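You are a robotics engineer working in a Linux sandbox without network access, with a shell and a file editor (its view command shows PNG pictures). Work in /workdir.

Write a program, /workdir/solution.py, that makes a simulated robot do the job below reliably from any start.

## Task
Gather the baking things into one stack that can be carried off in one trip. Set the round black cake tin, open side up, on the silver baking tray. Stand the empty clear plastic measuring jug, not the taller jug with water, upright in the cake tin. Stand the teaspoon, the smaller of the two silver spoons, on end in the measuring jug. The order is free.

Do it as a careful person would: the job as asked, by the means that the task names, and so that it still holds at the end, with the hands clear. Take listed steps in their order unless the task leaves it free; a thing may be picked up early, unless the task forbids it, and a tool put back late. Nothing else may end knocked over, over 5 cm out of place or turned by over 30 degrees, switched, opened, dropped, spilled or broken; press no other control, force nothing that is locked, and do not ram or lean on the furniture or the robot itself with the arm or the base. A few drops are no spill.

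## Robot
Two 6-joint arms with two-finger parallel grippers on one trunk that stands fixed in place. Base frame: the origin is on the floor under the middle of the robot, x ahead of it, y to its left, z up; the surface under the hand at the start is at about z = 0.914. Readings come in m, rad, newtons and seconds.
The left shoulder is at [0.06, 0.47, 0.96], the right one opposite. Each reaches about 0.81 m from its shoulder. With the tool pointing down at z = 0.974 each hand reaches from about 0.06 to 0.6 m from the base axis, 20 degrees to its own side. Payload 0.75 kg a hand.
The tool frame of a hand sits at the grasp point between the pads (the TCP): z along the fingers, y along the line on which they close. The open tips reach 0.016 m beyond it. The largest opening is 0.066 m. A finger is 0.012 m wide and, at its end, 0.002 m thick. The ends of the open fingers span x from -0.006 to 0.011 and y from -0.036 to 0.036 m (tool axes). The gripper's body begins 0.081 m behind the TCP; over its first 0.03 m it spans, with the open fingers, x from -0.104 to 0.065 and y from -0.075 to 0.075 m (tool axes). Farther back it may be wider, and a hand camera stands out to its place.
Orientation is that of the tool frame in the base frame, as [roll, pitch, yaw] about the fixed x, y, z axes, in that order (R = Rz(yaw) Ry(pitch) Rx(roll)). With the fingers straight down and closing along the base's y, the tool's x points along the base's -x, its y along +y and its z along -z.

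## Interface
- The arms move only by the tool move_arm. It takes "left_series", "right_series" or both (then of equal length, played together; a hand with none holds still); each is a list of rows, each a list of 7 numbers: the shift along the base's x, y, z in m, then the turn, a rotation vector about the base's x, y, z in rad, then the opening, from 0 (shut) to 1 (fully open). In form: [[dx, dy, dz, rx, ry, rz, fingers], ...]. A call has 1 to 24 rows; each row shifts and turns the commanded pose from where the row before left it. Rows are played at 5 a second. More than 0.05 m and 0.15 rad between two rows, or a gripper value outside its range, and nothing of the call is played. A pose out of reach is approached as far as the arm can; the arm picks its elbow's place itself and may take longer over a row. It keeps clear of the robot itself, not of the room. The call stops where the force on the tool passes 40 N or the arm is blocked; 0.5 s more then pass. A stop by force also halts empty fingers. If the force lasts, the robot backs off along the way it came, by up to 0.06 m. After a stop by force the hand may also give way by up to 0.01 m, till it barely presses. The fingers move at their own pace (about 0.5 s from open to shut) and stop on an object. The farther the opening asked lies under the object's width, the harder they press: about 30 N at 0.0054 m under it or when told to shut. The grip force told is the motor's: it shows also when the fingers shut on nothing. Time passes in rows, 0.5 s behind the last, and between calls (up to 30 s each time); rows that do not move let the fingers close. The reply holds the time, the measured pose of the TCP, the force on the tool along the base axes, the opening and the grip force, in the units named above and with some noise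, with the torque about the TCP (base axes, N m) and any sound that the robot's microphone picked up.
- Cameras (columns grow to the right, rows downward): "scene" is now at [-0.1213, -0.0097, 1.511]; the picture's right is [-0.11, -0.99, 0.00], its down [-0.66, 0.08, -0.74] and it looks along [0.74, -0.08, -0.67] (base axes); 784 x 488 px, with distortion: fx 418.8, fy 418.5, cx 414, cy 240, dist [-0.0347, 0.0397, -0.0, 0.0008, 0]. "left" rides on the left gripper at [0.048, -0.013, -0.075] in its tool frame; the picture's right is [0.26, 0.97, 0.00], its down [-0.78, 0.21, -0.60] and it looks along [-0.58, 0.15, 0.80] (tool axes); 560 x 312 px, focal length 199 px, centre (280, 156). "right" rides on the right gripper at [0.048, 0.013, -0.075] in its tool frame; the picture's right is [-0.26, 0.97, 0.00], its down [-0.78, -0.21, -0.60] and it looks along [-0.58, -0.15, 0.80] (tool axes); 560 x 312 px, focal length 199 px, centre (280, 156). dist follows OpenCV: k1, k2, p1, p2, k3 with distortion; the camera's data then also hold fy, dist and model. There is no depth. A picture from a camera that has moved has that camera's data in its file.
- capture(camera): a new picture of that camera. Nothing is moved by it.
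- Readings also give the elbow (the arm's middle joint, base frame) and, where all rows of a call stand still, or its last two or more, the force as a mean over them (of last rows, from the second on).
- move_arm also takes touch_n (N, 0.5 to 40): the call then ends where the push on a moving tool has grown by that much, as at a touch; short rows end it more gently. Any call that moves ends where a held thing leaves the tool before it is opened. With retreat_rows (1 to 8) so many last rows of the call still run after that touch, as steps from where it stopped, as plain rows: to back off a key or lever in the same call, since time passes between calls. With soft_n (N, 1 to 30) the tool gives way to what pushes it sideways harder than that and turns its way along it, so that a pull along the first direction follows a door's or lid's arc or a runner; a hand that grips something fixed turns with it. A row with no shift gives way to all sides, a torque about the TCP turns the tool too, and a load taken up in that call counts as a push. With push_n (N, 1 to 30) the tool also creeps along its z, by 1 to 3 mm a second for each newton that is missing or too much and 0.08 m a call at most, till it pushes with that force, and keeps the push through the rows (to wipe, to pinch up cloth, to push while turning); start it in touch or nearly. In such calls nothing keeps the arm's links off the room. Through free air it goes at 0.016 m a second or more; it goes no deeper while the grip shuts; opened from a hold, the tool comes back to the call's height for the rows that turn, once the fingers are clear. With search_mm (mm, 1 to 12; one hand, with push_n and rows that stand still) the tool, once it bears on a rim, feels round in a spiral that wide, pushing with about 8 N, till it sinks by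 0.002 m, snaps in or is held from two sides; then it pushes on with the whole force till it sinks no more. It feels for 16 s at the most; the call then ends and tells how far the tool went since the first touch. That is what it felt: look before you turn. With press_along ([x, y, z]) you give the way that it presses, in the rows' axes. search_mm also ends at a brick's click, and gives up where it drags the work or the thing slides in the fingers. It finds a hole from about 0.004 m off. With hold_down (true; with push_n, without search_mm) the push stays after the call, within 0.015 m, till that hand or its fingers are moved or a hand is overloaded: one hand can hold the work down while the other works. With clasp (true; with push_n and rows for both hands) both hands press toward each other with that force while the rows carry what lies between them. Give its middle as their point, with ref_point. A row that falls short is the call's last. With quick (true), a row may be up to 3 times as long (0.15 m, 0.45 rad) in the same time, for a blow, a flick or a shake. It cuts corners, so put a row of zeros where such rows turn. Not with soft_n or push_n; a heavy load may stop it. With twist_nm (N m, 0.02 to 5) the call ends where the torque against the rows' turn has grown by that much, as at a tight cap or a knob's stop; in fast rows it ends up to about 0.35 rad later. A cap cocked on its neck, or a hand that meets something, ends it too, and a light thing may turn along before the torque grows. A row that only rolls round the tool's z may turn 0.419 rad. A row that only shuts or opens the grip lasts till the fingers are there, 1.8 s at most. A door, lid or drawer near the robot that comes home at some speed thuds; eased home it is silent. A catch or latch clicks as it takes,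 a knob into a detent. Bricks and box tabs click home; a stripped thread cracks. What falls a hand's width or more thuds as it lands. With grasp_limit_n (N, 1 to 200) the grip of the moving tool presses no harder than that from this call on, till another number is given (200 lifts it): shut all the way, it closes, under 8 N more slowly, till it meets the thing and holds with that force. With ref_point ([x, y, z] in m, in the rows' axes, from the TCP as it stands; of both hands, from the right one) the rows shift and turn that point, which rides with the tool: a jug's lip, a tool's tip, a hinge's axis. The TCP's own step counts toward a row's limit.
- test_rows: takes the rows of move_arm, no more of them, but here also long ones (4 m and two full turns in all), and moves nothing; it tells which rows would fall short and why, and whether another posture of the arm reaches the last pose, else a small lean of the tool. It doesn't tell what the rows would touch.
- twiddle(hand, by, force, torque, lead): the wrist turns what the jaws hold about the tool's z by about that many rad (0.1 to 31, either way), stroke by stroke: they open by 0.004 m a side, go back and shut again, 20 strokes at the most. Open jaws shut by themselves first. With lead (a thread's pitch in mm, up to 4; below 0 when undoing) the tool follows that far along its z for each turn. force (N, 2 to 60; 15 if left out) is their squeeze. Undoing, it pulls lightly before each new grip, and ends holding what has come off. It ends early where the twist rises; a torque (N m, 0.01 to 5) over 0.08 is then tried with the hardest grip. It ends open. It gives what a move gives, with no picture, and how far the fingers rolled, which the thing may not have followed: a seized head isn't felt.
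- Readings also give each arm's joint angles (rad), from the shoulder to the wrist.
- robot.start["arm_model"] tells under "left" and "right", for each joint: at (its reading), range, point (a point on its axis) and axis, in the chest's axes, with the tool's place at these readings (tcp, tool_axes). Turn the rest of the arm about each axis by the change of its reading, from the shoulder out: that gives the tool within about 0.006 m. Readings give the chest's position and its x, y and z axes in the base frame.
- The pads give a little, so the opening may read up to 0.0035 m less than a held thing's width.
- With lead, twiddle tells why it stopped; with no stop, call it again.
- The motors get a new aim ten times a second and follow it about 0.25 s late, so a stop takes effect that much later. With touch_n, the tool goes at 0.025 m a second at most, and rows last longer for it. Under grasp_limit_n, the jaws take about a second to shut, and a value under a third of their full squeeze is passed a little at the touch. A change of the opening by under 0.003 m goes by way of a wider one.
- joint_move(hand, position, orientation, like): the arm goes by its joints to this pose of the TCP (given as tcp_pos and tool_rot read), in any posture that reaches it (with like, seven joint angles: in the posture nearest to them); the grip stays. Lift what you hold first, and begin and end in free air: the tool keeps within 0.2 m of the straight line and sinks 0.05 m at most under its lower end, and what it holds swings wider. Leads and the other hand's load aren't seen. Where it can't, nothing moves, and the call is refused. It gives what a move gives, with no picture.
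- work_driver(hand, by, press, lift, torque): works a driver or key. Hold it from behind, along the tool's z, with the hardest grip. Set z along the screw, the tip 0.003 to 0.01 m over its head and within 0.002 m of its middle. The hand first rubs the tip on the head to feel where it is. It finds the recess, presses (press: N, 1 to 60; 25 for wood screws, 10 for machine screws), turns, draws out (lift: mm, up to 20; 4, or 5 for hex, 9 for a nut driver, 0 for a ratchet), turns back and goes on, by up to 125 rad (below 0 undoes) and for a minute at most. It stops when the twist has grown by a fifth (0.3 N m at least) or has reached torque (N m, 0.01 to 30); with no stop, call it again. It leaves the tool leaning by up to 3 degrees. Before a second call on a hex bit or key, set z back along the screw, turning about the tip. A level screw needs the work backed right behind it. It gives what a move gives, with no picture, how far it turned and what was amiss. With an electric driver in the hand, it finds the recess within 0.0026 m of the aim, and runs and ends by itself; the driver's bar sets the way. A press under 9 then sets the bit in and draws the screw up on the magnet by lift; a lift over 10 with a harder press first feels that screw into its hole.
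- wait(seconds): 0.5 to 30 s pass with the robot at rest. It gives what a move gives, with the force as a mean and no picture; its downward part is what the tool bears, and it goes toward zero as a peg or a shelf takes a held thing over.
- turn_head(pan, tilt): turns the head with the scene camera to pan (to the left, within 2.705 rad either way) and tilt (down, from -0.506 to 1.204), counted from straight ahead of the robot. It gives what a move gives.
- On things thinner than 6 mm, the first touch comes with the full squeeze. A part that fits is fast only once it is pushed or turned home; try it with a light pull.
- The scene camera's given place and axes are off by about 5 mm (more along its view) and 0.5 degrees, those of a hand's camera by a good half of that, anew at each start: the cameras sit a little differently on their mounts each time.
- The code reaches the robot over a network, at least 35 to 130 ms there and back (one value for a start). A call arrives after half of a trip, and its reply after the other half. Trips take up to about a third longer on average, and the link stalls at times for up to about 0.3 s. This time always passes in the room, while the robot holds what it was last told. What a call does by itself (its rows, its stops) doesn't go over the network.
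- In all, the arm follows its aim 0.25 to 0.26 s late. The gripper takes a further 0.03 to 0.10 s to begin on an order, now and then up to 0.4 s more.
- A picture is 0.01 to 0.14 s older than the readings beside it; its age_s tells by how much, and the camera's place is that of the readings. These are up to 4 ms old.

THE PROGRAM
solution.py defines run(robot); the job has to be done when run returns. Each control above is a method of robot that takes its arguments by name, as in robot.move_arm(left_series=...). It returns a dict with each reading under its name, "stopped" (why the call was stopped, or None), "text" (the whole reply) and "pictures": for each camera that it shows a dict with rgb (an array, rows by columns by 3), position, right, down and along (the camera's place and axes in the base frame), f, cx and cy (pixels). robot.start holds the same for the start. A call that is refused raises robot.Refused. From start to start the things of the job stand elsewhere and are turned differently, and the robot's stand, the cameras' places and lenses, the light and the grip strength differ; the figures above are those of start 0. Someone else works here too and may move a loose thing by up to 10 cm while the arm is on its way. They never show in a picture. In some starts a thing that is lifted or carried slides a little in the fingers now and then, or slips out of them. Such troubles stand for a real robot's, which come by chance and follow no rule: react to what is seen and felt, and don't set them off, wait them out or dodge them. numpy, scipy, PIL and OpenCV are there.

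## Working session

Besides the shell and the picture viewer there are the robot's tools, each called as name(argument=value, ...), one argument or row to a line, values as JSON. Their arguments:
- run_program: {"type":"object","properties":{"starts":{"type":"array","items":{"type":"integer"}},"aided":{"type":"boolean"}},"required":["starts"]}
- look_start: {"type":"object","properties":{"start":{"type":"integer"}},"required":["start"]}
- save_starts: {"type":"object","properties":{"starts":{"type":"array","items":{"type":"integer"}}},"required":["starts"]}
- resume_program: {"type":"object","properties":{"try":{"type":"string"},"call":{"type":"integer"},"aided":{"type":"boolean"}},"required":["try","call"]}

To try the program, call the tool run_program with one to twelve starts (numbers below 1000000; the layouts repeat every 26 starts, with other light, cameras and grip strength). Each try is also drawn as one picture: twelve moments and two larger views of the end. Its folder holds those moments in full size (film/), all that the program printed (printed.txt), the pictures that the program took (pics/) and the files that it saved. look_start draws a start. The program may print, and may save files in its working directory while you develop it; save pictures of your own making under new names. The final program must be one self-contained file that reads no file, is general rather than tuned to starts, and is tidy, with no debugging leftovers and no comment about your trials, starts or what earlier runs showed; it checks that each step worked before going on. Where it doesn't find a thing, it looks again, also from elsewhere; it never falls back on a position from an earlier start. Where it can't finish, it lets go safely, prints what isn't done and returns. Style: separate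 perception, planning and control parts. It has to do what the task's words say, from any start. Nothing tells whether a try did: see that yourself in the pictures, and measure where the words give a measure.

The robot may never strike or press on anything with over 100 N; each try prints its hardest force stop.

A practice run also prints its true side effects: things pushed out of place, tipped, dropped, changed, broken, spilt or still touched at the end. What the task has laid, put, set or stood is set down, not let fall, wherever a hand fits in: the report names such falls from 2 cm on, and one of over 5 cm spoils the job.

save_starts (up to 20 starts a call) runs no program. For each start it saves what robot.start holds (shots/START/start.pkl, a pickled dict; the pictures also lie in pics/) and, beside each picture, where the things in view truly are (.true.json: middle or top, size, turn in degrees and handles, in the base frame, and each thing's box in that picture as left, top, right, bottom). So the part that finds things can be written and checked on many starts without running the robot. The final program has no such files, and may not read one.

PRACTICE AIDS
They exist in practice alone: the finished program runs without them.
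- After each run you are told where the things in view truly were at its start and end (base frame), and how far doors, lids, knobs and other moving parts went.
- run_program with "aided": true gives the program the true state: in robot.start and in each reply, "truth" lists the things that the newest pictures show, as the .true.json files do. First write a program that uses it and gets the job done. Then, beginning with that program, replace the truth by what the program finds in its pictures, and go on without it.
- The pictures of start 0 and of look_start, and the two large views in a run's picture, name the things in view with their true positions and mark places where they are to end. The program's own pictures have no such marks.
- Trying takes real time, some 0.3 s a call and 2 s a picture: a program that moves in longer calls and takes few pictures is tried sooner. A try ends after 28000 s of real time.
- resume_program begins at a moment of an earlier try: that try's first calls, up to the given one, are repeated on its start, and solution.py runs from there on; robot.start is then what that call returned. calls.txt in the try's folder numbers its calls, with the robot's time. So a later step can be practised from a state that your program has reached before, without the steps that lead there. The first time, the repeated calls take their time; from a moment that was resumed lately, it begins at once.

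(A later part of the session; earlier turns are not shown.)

View /workdir/dev/grid0.png

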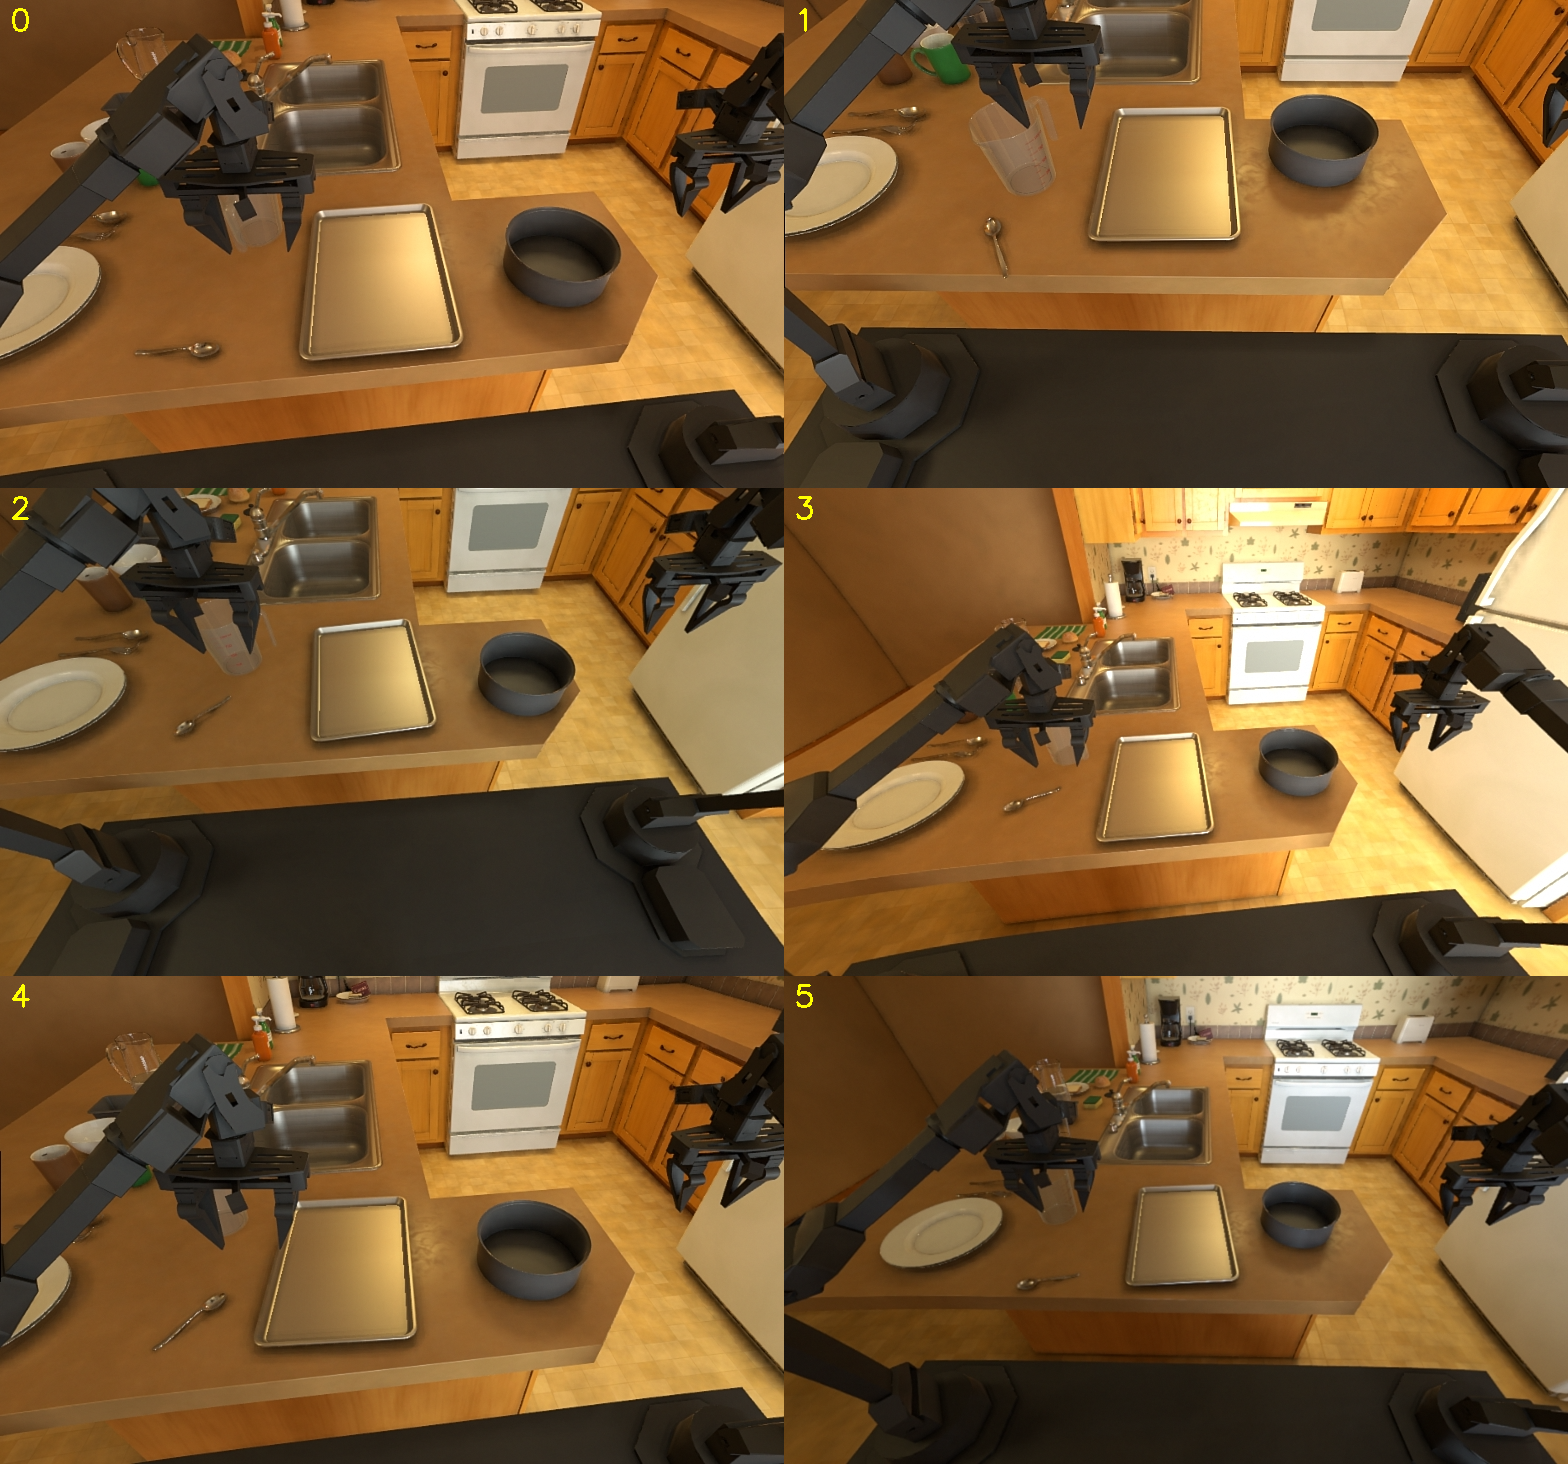

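View /workdir/dev/grid1.png

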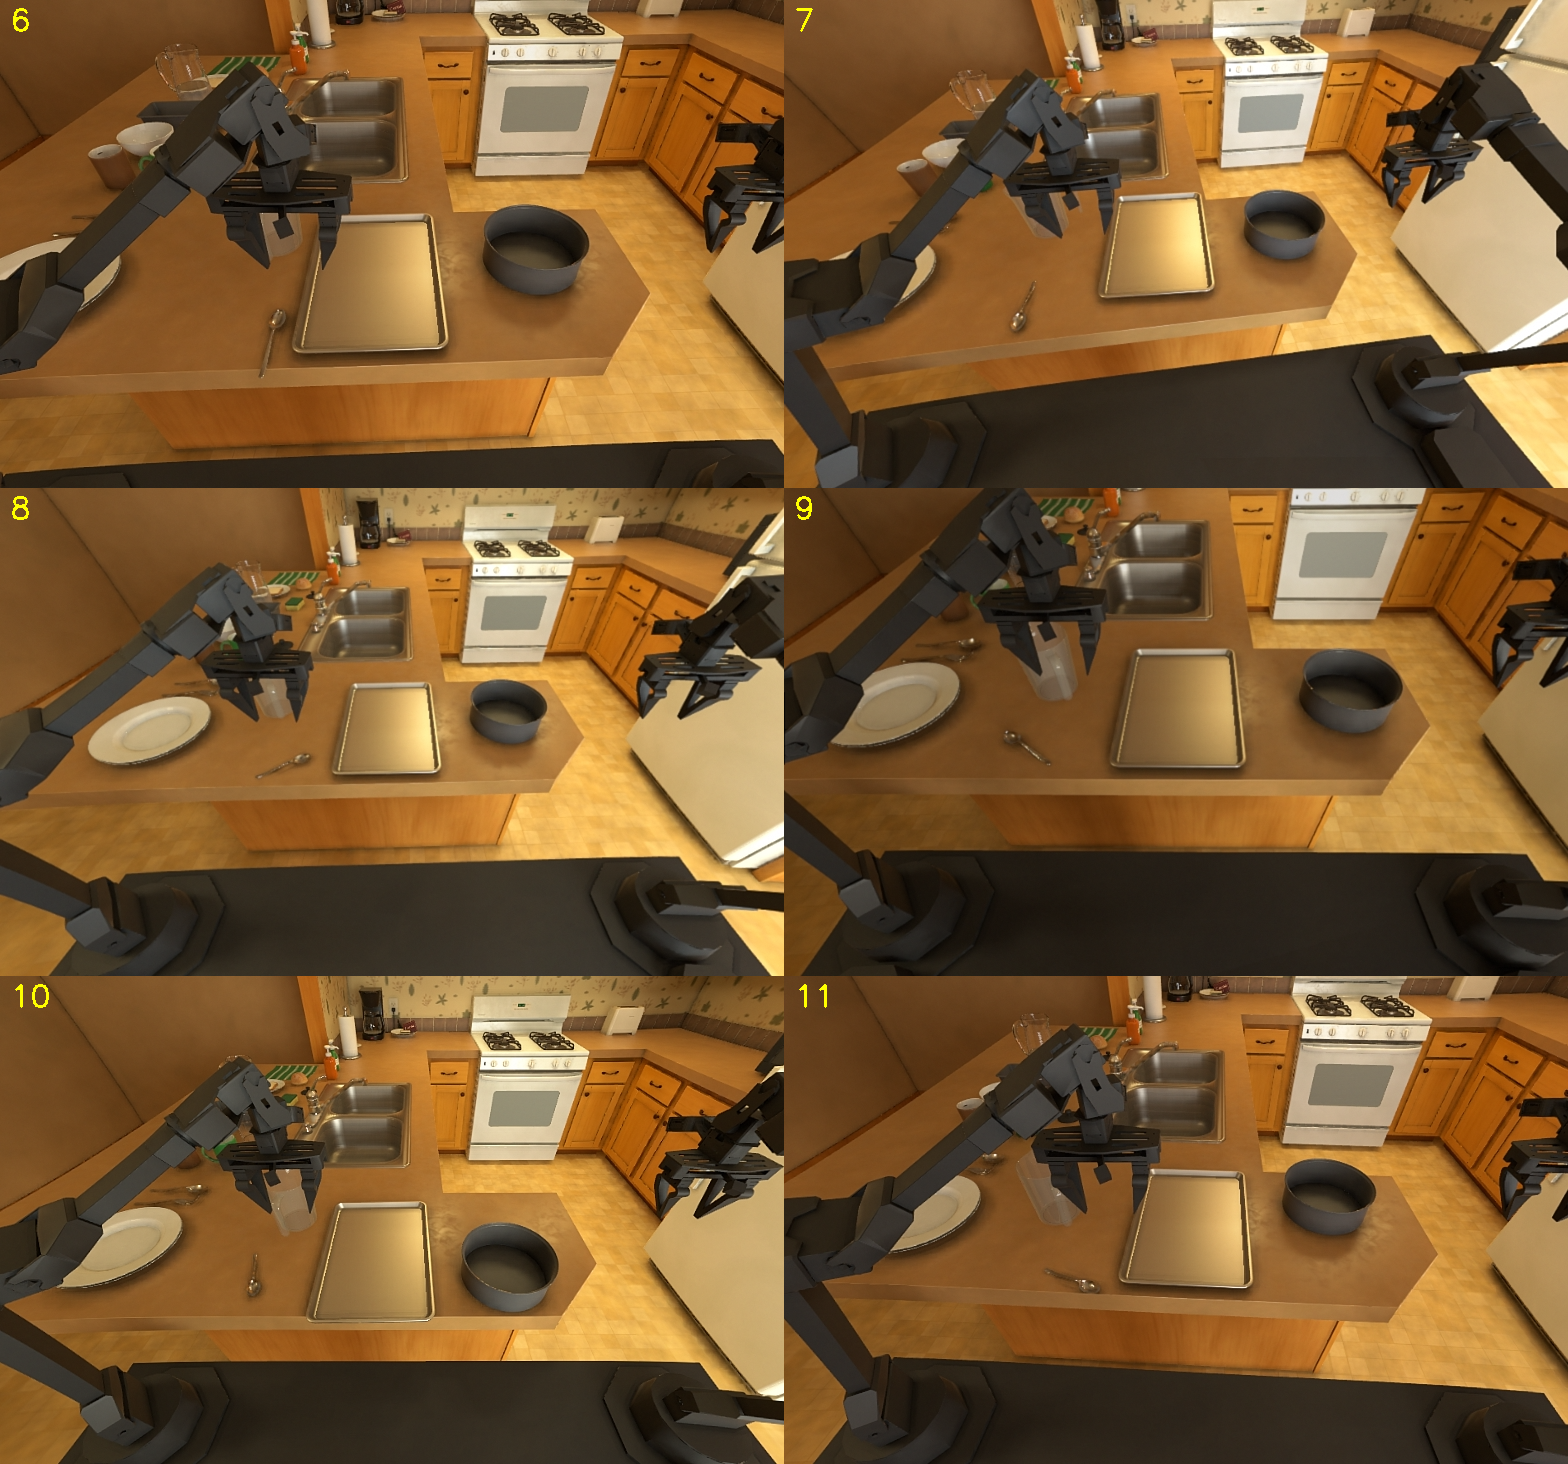

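View /workdir/dev/grid2.png

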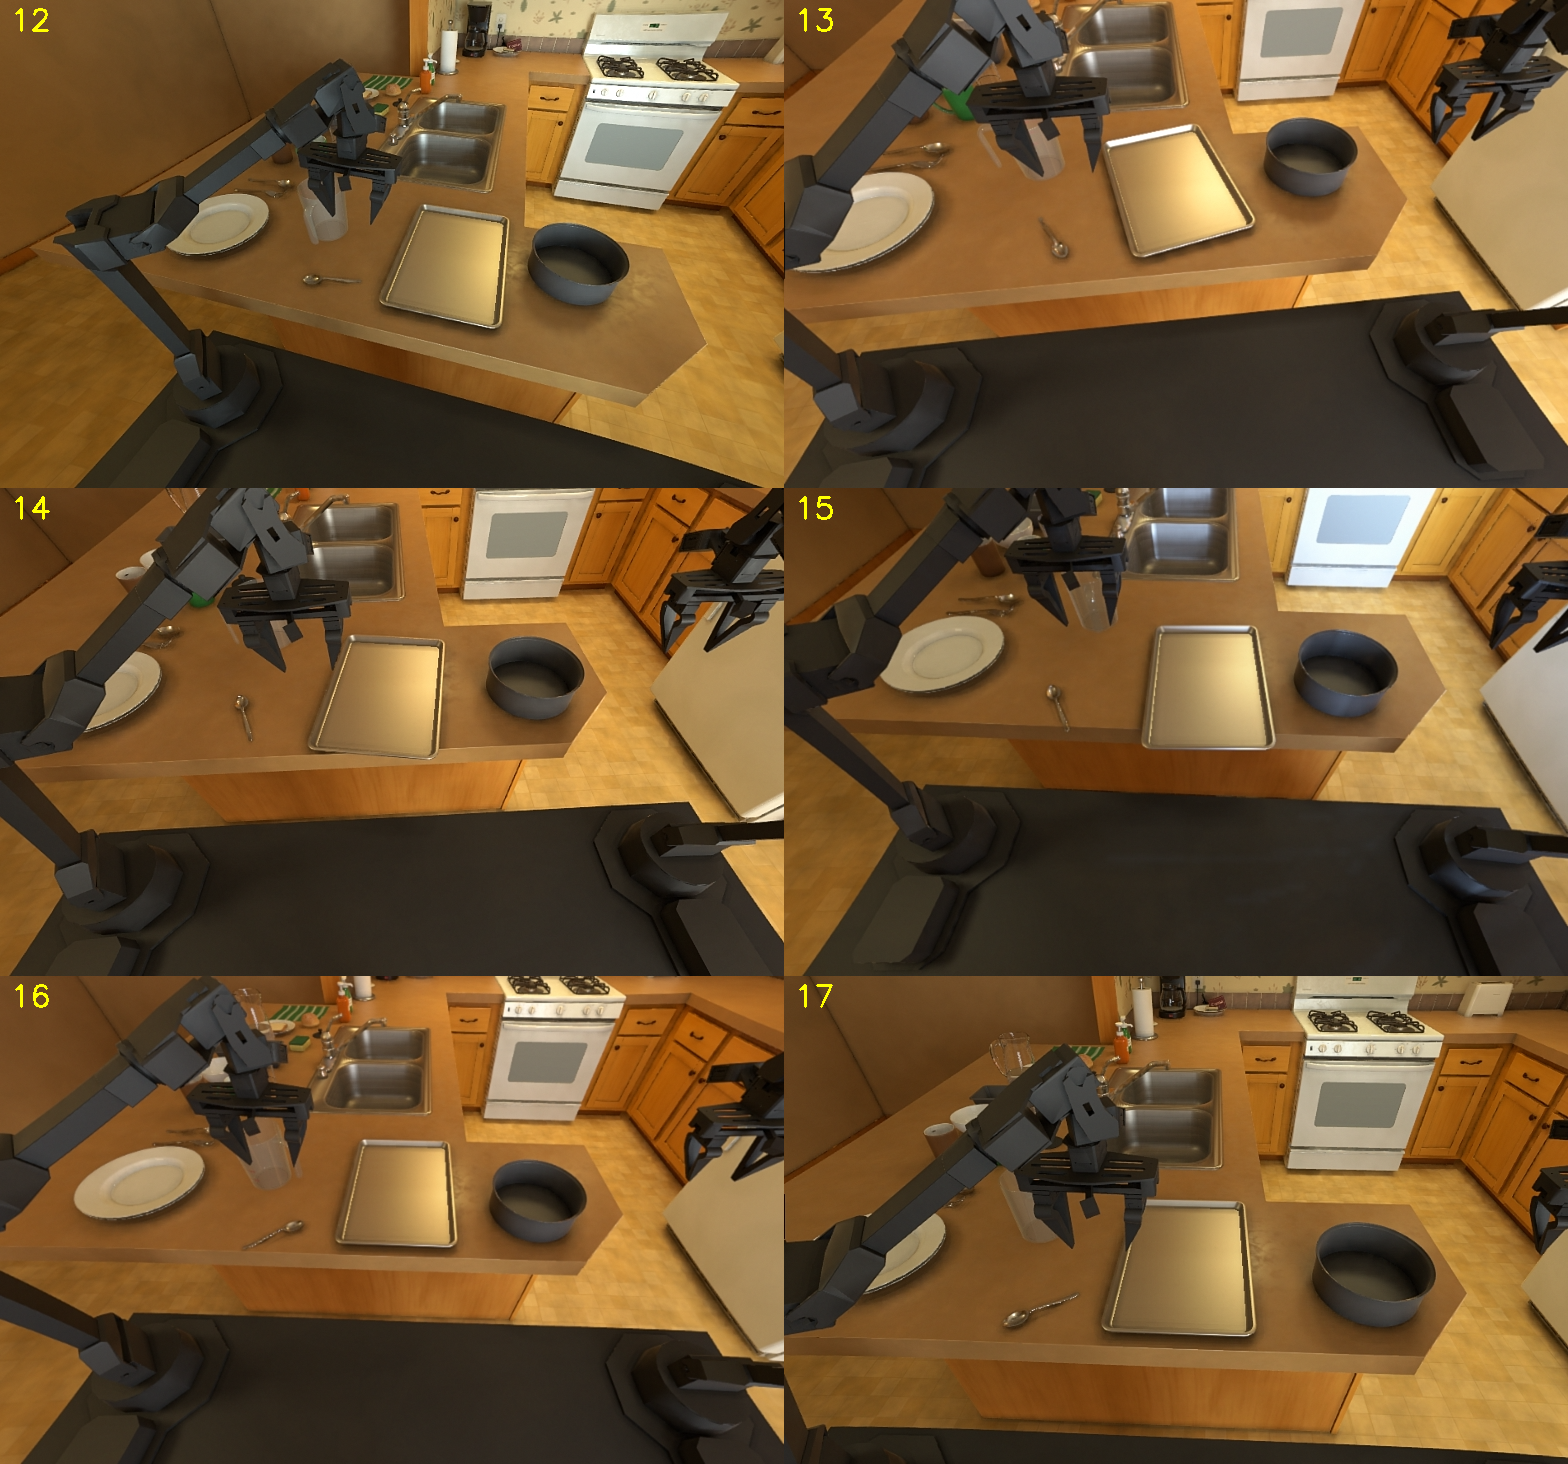

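View /workdir/dev/grid3.png

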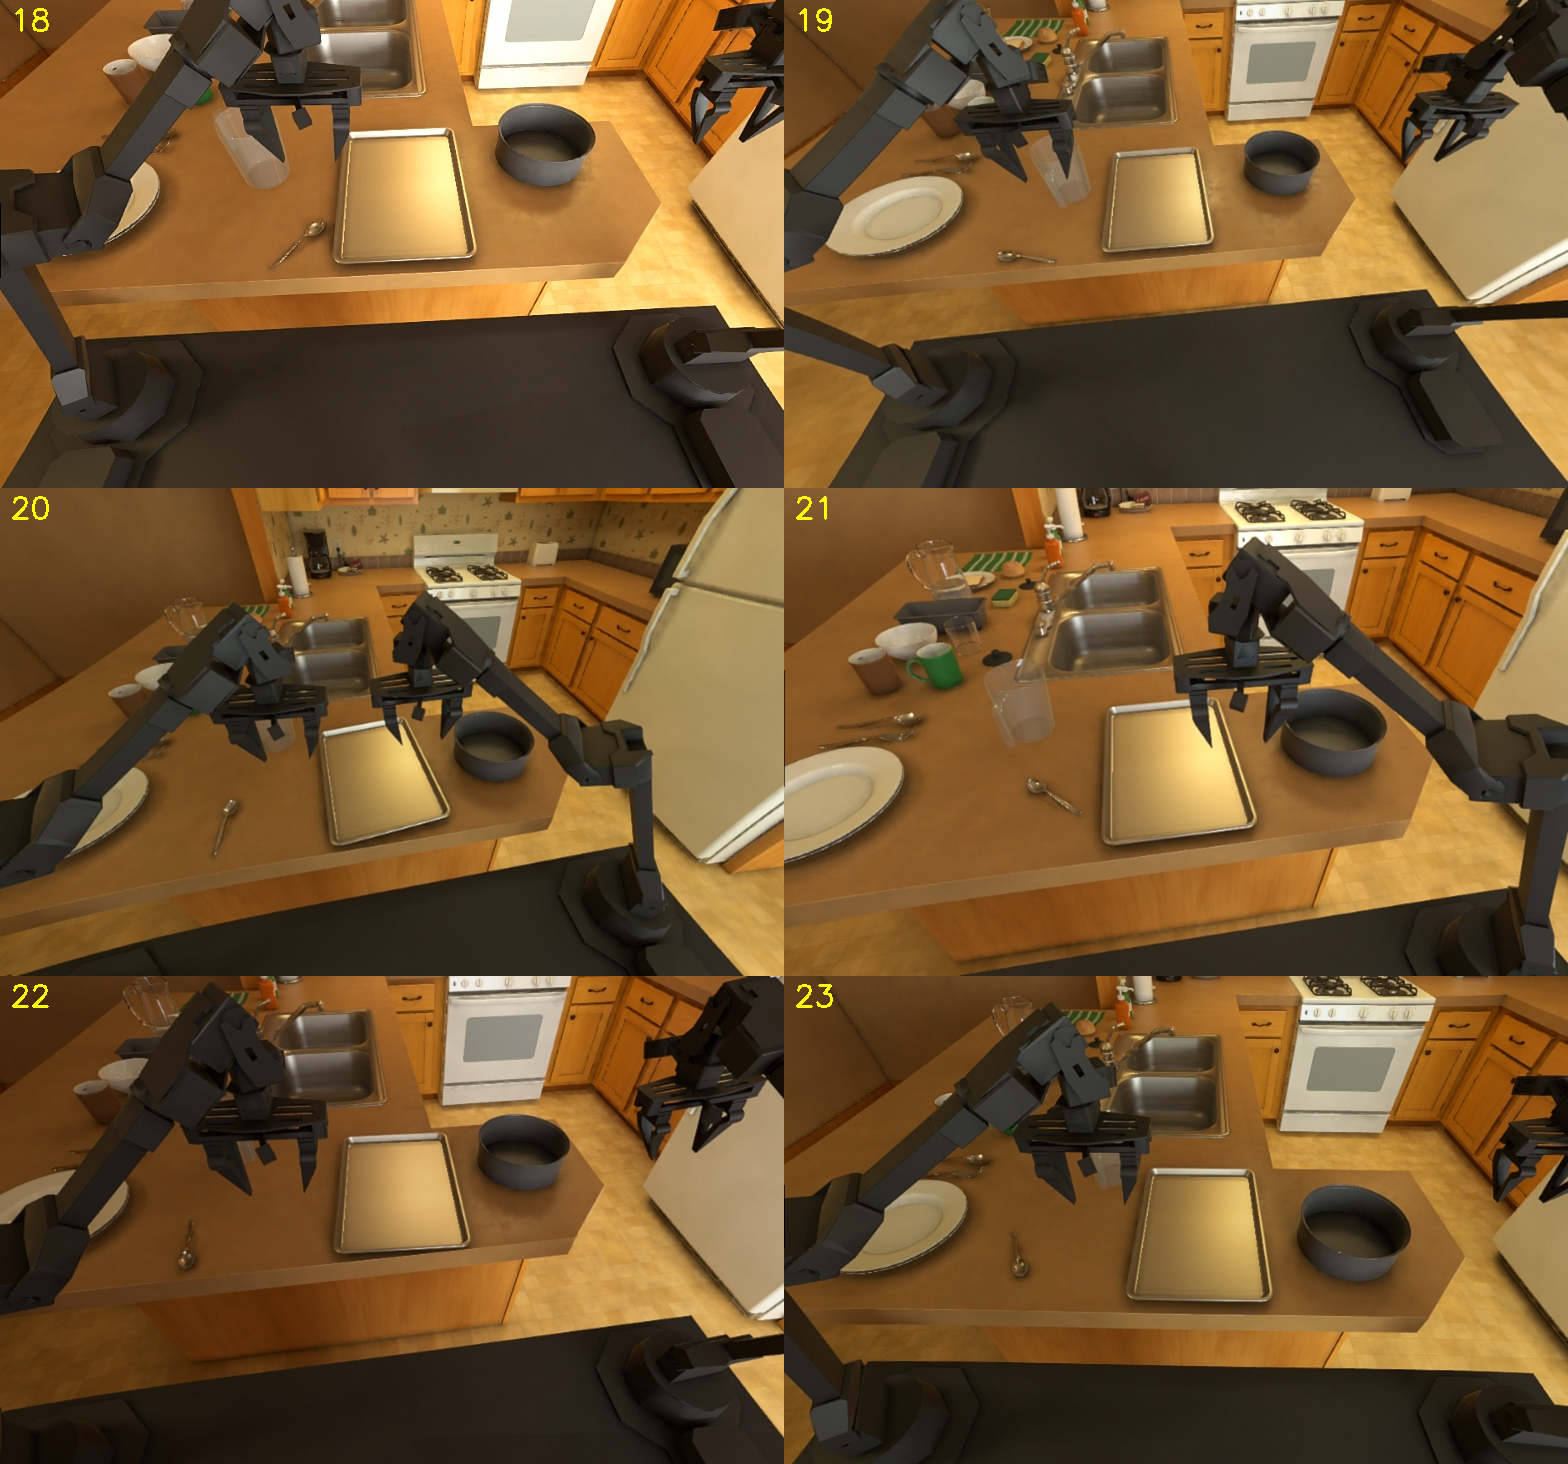

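```bash
cd /workdir; cat > solution.py <<'E'
import numpy as np, pickle, time
from scipy.spatial.transform import Rotation as Ro
def run(robot):
    log=[robot.start]
    def show(r,tag):
        log.append(r)
        print(tag,r['clock'],r['left_tcp_pos'],r['left_tool_rot'],r['left_contact_force'],r['left_grip_width'],r['left_gripper_force'],r['stopped'],list(r.get('pictures',{})))
    p=np.array(robot.start['left_tcp_pos'])
    tgt=np.array([0.25,0.55,1.2])
    n=12
    r=robot.move_arm(left_series=[list((tgt-p)/n)+[0,0,0,1]]*n); show(r,'park'); print(r['text']); print(list(r))
    r=robot.move_arm(left_series=[[0,0,0,0,0,0,1]]*2); show(r,'still')
    r=robot.move_arm(left_series=[[0,0,0,0,0,0,1]]*2); show(r,'still')
    r=robot.turn_head(pan=0.0,tilt=0.8); show(r,'head')
    r=robot.capture(camera='scene'); log.append(r); print(r['text'], list(r))
    r=robot.turn_head(pan=0.45,tilt=0.7); show(r,'head')
    r=robot.capture(camera='scene'); log.append(r)
    r=robot.test_rows(left_series=[[0.3,-0.2,0,0,0,0,1],[0.2,0,0,0,0,0,1]]); print(r)
    t2=np.array([0.45,0.32,1.18])
    r=robot.move_arm(left_series=[list((t2-tgt)/n)+[0,-0.3/n,0,1]]*n); show(r,'t2')
    r=robot.move_arm(left_series=[[0,0,0,0,0,0,1]]*2); show(r,'still')
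    r=robot.capture(camera='left'); log.append(r)
    r=robot.capture(camera='scene'); log.append(r)
    for k in range(6):
        r=robot.move_arm(left_series=[[0,0.002,0,0,0,0,1]]); show(r,'y+2')
    for k in range(6):
        r=robot.move_arm(left_series=[[0,-0.002,0,0,0,0,1]]); show(r,'y-2')
    for k in range(6):
        r=robot.move_arm(left_series=[[0,0,0.003,0,0,0,1]]); show(r,'z+3')
    for k in range(6):
        r=robot.move_arm(left_series=[[0,0,-0.003,0,0,0,1]]); show(r,'z-3')
    t3=np.array([0.50,0.31,1.12])
    r=robot.move_arm(left_series=[list((t3-t2)/n)+[0,-0.2/n,0,1]]*n); show(r,'t3')
    r=robot.capture(camera='left'); log.append(r)
    r=robot.move_arm(left_series=[[0,0,0,0,0,0,0.5]]); show(r,'half')
    r=robot.capture(camera='left'); log.append(r)
    r=robot.move_arm(left_series=[[0,0,0,0,0,0,0]]); show(r,'shut')
    r=robot.capture(camera='left'); log.append(r)
    r=robot.capture(camera='scene'); log.append(r)
    pickle.dump([dict(x) for x in log],open('log.pkl','wb'))
E
```

```text
(no output)
```

run_program(
  starts=[0],
  aided=true,
)

```text
start 0: the program ran to its end; ended at 36 s after 43 calls; force stops 0; side effects: none; picture: runs/003_start0/film.png
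truly, at the start (base frame, m): cake tin middle [0.423, -0.349, 0.951], turned 146.0 degrees; baking tray middle [0.45, 0.0, 0.923], turned 0.0 degrees; measuring jug middle [0.586, 0.253, 0.986], turned 174.0 degrees; teaspoon middle [0.304, 0.337, 0.921], turned -96.0 degrees; measuring jug top [0.601, 0.252, 0.918], turned 174.0 degrees
truly, at the end (base frame, m): cake tin middle [0.423, -0.349, 0.951], turned 146.0 degrees; baking tray middle [0.45, 0.0, 0.923], turned 0.0 degrees; measuring jug middle [0.586, 0.253, 0.986], turned 174.0 degrees; teaspoon middle [0.304, 0.337, 0.921], turned -96.0 degrees; measuring jug top [0.601, 0.252, 0.918], turned 174.0 degrees; dinner plate middle [0.43, 0.645, 0.933], turned -73.0 degrees; fork middle [0.62, 0.65, 0.925], turned -87.0 degrees; dinner plate middle [0.43, 0.645, 0.926], turned -90.0 degrees; spoon middle [0.68, 0.65, 0.923], turned -92.0 degrees; mug middle [0.84, 0.57, 0.961], turned 110.0 degrees

y+2 12.5 [0.4477, 0.3232, 1.1804] [-3.142, 0.288, 3.138] [-13.8, 5.6, -12.1] 0.066 0.2 None []
y+2 13.3 [0.4485, 0.325, 1.1806] [-3.142, 0.288, 3.141] [-6.5, 1.9, -2.7] 0.066 0.0 None []
y+2 14.0 [0.4494, 0.3275, 1.1807] [3.14, 0.288, -3.14] [-7.0, 2.2, -6.9] 0.066 0.1 None []
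y+2 14.8 [0.4501, 0.3292, 1.1807] [3.14, 0.288, -3.14] [2.7, -1.9, 4.0] 0.066 0.1 None []
y+2 15.6 [0.4509, 0.3313, 1.1805] [3.14, 0.288, -3.14] [2.1, -1.7, 4.5] 0.066 0.0 None []
y+2 16.4 [0.4516, 0.3328, 1.1805] [3.14, 0.288, -3.14] [5.2, -3.1, 6.3] 0.066 0.0 None []
y-2 17.1 [0.4514, 0.3322, 1.1797] [3.14, 0.286, -3.141] [9.8, -3.1, 10.3] 0.066 0.1 None []
y-2 17.9 [0.4509, 0.3308, 1.1795] [3.14, 0.286, 3.14] [-1.3, 1.4, -2.1] 0.066 0.0 None []
y-2 18.7 [0.4501, 0.3288, 1.1797] [3.141, 0.286, 3.14] [-11.2, 4.9, -13.3] 0.066 0.0 None []
y-2 19.4 [0.4495, 0.3268, 1.1805] [-3.14, 0.288, 3.14] [-12.0, 5.9, -12.7] 0.066 0.0 None []
y-2 20.2 [0.449, 0.325, 1.1814] [-3.14, 0.291, 3.14] [-11.3, 5.4, -11.9] 0.066 0.0 None []
y-2 21.0 [0.4488, 0.3226, 1.1823] [-3.14, 0.291, 3.138] [-13.9, 8.2, -14.1] 0.066 0.0 None []
z+3 21.8 [0.4495, 0.3221, 1.1848] [-3.138, 0.293, 3.14] [-14.6, 7.2, -14.3] 0.066 0.1 None []
z+3 22.5 [0.4493, 0.3224, 1.1875] [-3.138, 0.291, 3.141] [-14.3, 7.2, -14.1] 0.066 0.1 None []
z+3 23.3 [0.4495, 0.3224, 1.1904] [-3.138, 0.291, -3.14] [-14.7, 7.4, -15.3] 0.066 0.1 None []
z+3 24.1 [0.4496, 0.3221, 1.1932] [-3.138, 0.293, -3.138] [-15.2, 7.9, -14.5] 0.066 0.1 None []
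z+3 24.9 [0.4488, 0.3218, 1.1959] [-3.138, 0.293, -3.138] [-14.5, 7.7, -15.0] 0.066 0.0 None []
z+3 25.6 [0.4493, 0.3216, 1.1991] [-3.138, 0.293, -3.138] [-14.8, 7.5, -15.1] 0.066 0.0 None []
z-3 26.4 [0.4504, 0.321, 1.1965] [-3.138, 0.292, -3.14] [7.1, -3.3, 10.4] 0.066 0.0 None []
z-3 27.2 [0.452, 0.3204, 1.1913] [3.141, 0.286, -3.141] [9.4, -4.0, 10.9] 0.066 0.1 None []
z-3 27.9 [0.4531, 0.3199, 1.1849] [3.138, 0.279, 3.14] [13.2, -5.7, 12.3] 0.066 0.0 None []
z-3 28.7 [0.4539, 0.3196, 1.1802] [3.135, 0.274, 3.136] [15.2, -6.3, 13.3] 0.066 0.1 None []
z-3 29.5 [0.4555, 0.319, 1.1759] [3.133, 0.272, 3.134] [16.2, -7.5, 13.2] 0.066 0.0 None []
z-3 30.2 [0.4555, 0.3192, 1.1722] [3.131, 0.271, 3.134] [17.5, -7.7, 13.0] 0.066 0.2 None []
t3 33.4 [0.5023, 0.3113, 1.1142] [3.134, 0.47, 3.129] [13.6, -5.2, 8.9] 0.066 0.1 None []
half 34.5 [0.5032, 0.3114, 1.113] [3.134, 0.475, 3.129] [13.7, -5.6, 8.0] 0.0329 0.1 None []
shut 35.5 [0.503, 0.3112, 1.113] [3.138, 0.473, 3.131] [5.5, -3.2, 0.4] 0.0 23.6 None []
```

```bash
cd /workdir/runs/003_start0; ls -R . | head -50; head -c 5000 printed.txt; head -20 calls.txt | cut -c1-200
```

```text
.:
calls.txt
film
film.png
log.pkl
pics
printed.txt
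solution.py

./film:
00_0s.png
01_6s.png
02_6s.png
03_8s.png
04_12s.png
05_17s.png
06_17s.png
07_23s.png
08_28s.png
09_33s.png
10_36s.png
11_36s.png

./pics:
000_left.json
000_left.png
000_right.json
000_right.png
000_scene.json
000_scene.png
006_scene.json
006_scene.png
008_scene.json
008_scene.png
012_left.json
012_left.png
013_scene.json
013_scene.png
043_left.json
043_left.png
045_left.json
045_left.png
047_left.json
047_left.png
048_scene.json
048_scene.png
park 3.0 [0.2468, 0.5508, 1.2017] [-3.129, -0.01, 3.14] [-7.3, -2.5, -10.8] 0.066 0.0 None []
clock: 3.0
left_tcp_pos: [0.2468, 0.5508, 1.2017]
left_tool_rot: [-3.129, -0.01, 3.14]
left_contact_force: [-7.3, -2.5, -10.8]
left_wrist_torque: [-0.05, 0.19, 0.02]
left_grip_width: 0.066
left_gripper_force: 0.0
left_joint angles: [-0.415, -0.387, 0.0, 1.468, 0.009, 2.075, -0.415]
left_elbow: [0.0081, 0.4465, 1.2609]
right_tcp_pos: [0.3004, -0.4704, 1.1584]
right_tool_rot: [-3.14, -0.007, 3.138]
right_contact_force: [-0.9, -0.7, -2.4]
right_wrist_torque: [0.06, -0.3, -0.01]
right_grip_width: 0.0661
right_gripper_force: 0.1
right_joint angles: [0.0, -0.337, 0.0, 1.583, -0.002, 1.902, 0.002]
right_elbow: [0.0159, -0.474, 1.263]
left joints allow a turn about the tool's z of: [2.618, -3.316]
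chest position: [-0.0001, -0.0002, 0.96]
chest axes: [[1.0, 0.0, 0.0], [0.0, 1.0, 0.0], [0.0, 0.0, 1.0]]
head pan, tilt: [-0.112, 0.733]
['stopped', 'text', 'clock', 'left_tcp_pos', 'left_tool_rot', 'left_contact_force', 'left_wrist_torque', 'left_grip_width', 'left_gripper_force', 'left_joint angles', 'left_elbow', 'right_tcp_pos', 'right_tool_rot', 'right_contact_force', 'right_wrist_torque', 'right_grip_width', 'right_gripper_force', 'right_joint angles', 'right_elbow', "left joints allow a turn about the tool's z of", 'chest position', 'chest axes', 'head pan, tilt', 'truth', 'pictures']
still 4.0 [0.2465, 0.5522, 1.2018] [-3.129, -0.01, -3.142] [-6.0, -4.2, -9.7] 0.066 0.0 None []
still 4.9 [0.2466, 0.5523, 1.202] [-3.129, -0.009, -3.142] [-5.0, -3.5, -9.0] 0.066 0.1 None []
head 6.0 [0.2467, 0.5524, 1.2021] [-3.129, -0.009, -3.142] [-5.1, -3.8, -9.2] 0.066 0.0 None []
taken ['stopped', 'text', 'taken', 'truth', 'pictures']
head 7.5 [0.2468, 0.5524, 1.2025] [-3.129, -0.007, -3.142] [-6.9, -3.0, -10.4] 0.066 0.0 None []
{'stopped': None, 'text': 'left hand would fall short: row 1, 2 (row 1: joint 5 at its end (1 is at the shoulder); short by 0.117 m and 0.0 rad; no clear posture reaches the last pose from here)', 'left hand would fall short': 'row 1, 2 (row 1: joint 5 at its end (1 is at the shoulder); short by 0.117 m and 0.0 rad; no clear posture reaches the last pose from here)', 'truth': [{'name': 'cake tin', 'centre': [0.423, -0.349, 0.951], 'size': [0.21, 0.207, 0.075], 'yaw': 146.0, 'tilt': 0, 'foot_top_z': [0.914, 0.989]}, {'name': 'baking tray', 'centre': [0.45, 0.0, 0.923], 'size': [0.39, 0.27, 0.018], 'yaw': 0.0, 'tilt': 0, 'foot_top_z': [0.914, 0.932]}, {'name': 'measuring jug', 'centre': [0.586, 0.253, 0.986], 'size': [0.173, 0.12, 0.145], 'yaw': 174.0,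 'tilt': 0, 'foot_top_z': [0.914, 1.059], 'handles': [[0.506, 0.262, 0.994]]}, {'name': 'teaspoon', 'centre': [0.304, 0.337, 0.921], 'size': [0.14, 0.029, 0.014], 'yaw': -96.0, 'tilt': 0, 'foot_top_z': [0.914, 0.928], 'handles': [[0.306, 0.356, 0.921]]}, {'name': 'measuring jug', 'top': [0.601, 0.252, 0.918], 'size': [0.072, 0.072], 'yaw': 174.0}, {'name': 'dinner plate', 'centre': [0.43, 0.645, 0.933], 'size': [0.27, 0.266, 0.025], 'yaw': -73.0, 'tilt': 0, 'foot_top_z': [0.92, 0.945]}, {'name': 'dinner plate', 'centre': [0.43, 0.645, 0.926], 'size': [0.27, 0.266, 0.025], 'yaw': -90.0, 'tilt': 0, 'foot_top_z': [0.914, 0.939]}], 'pictures': {}}
t2 10.6 [0.4467, 0.324, 1.1797] [-3.142, 0.284, 3.138] [-13.1, 5.4, -10.8] 0.066 0.1 None []
still 11.6 [0.4474, 0.3233, 1.1802] [-3.142, 0.288, 3.138] [-13.6, 5.8, -10.9] 0.066 0.1 None []
y+2 12.5 [0.4477, 0.3232, 1.1804] [-3.142, 0.288, 3.138] [-13.8, 5.6, -12.1] 0.066 0.2 None []
y+2 13.3 [0.4485, 0.325, 1.1806] [-3.142, 0.288, 3.141] [-6.5, 1.9, -2.7] 0.066 0.0 None []
y+2 14.0 [0.4494, 0.3275, 1.1807] [3.14, 0.288, -3.14] [-7.0, 2.2, -6.9] 0.066 0.1 None []
y+2 14.8 [0.4501, 0.3292, 1.1807] [3.14, 0.288, -3.14] [2.7, -1.9, 4.0] 0.066 0.1 None []
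y+2 15.6 [0.4509, 0.3313, 1.1805] [3.14, 0.288, -3.14] [2.1, -1.7, 4.5] 0.066 0.0 None []
y+2 16.4 [0.4516, 0.3328, 1.1805] [3.14, 0.288, -3.14] [5.2, -3.1, 6.3] 0.066 0.0 None []
y-2 17.1 [0.4514, 0.3322, 1.1797] [3.14, 0.286, -3.141] [9.8, -3.1, 10.3] 0.066 0.1 None []
y-2 17.9 [0.4509, 0.3308, 1.1795] [3.14, 0.286, 3.14] [-1.3, 1.4, -2.1] 0.066 0.0 None []
y-2 18.7 [0.4501, 0.3288, 1.1797] [3.141, 0.286, 3.14] [-11.2, 4.9, -13.3] 0.066 0.0 None []
y-2 19.4 [0.4495, 0.3268, 1.1805] [-3.14, 0.288, 3.14] [-12.0, 5.9, -12.7] 0.066 0.0 None []
y-2 20.2 [0.449, 0.325, 1.1814] [-3.14, 0.291, 3.14] [-11.3, 5.4, -11.9] 0.066 0.0 None []
y-2 21.0 [0.4488, 0.3226, 1.1823] [-3.14, 0.291, 3.138] [-13.9, 8.2, -14.1] 0.066 0.0 None []
z+3 21.8 [0.4495, 0.3221, 1.1848] [-3.138, 0.293, 3.14] [-14.6, 7.2, -14.3] 0.066 0.1 None []
z+3 22.5 [0.4493, 0.3224, 1.1875] [-3.138, 0.291, 3.141] [-14.3, 7.2, -14.1] 0.066 0.1 None []
z+3 23.3 [0.4495, 0.3224, 1.1904] [-3.138, 0.291, -3.14] [-14.7, 7.4, -15.3] 0.066 0.1 None []
z+3 24.1 [0.4496, 0.3221, 1.1932] [-3.138, 0.293, -3.138] [-15.2, 7.9, -14.5] 0.066 0.1 None []
z+3 24.9 [0.4488, 0.3218, 1.1959] [-3.138, 0.293, -3.138] [-14.5, 7.7, -15.0] 0.066 1 3.0 s move_arm
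2 4.0 s move_arm
3 4.9 s move_arm
4 6.0 s turn_head
5 6.1 s capture
6 7.5 s turn_head
7 7.6 s capture
8 7.6 s test_rows
9 10.6 s move_arm
10 11.6 s move_arm
11 11.6 s capture
12 11.7 s capture
13 12.5 s move_arm
14 13.3 s move_arm
15 14.0 s move_arm
16 14.8 s move_arm
17 15.6 s move_arm
18 16.4 s move_arm
19 17.1 s move_arm
20 17.9 s move_arm
```

View /workdir/runs/003_start0/film.png

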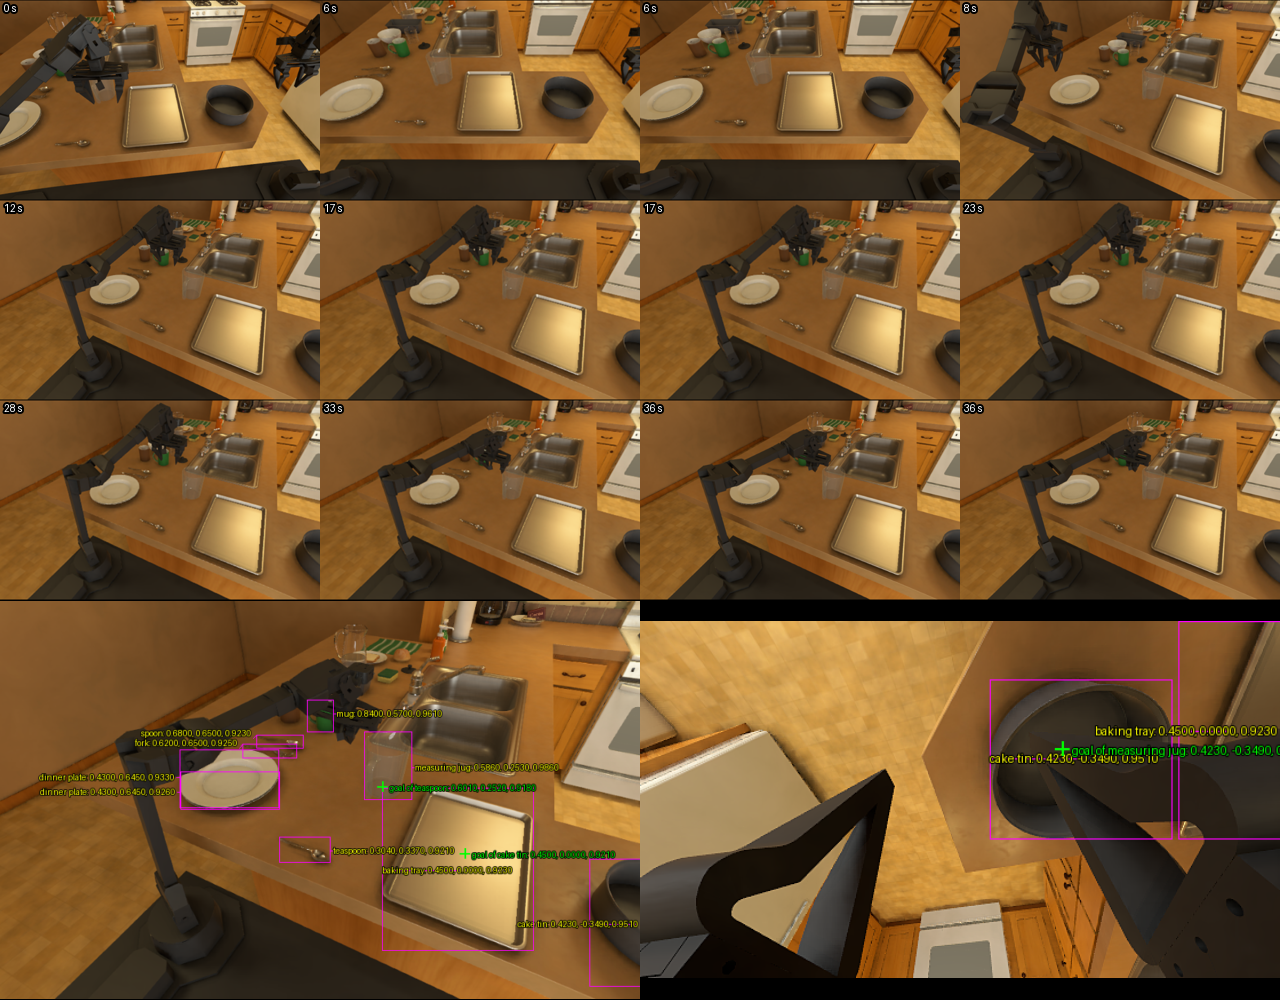

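```bash
cd /workdir; python3 -c "
import cv2,numpy as np
d='runs/003_start0/pics/'
a=[cv2.resize(cv2.imread(d+n),None,fx=1.4,fy=1.4,interpolation=cv2.INTER_CUBIC) for n in ['012_left.png','043_left.png','045_left.png','047_left.png']]
s=cv2.imread(d+'008_scene.png')[130:270,380:520]; s2=cv2.imread(d+'006_scene.png')[100:240,220:360]; s3=cv2.imread(d+'048_scene.png')[40:180,350:490]
t=np.hstack([cv2.resize(x,(522,522),interpolation=cv2.INTER_CUBIC) for x in (s,s2,s3)])
g=np.vstack([np.hstack(a[:2]),np.hstack(a[2:])])
cv2.imwrite('dev/v.png',np.vstack([g[:,:1566],t]))
"
```

```text
(no output)
```

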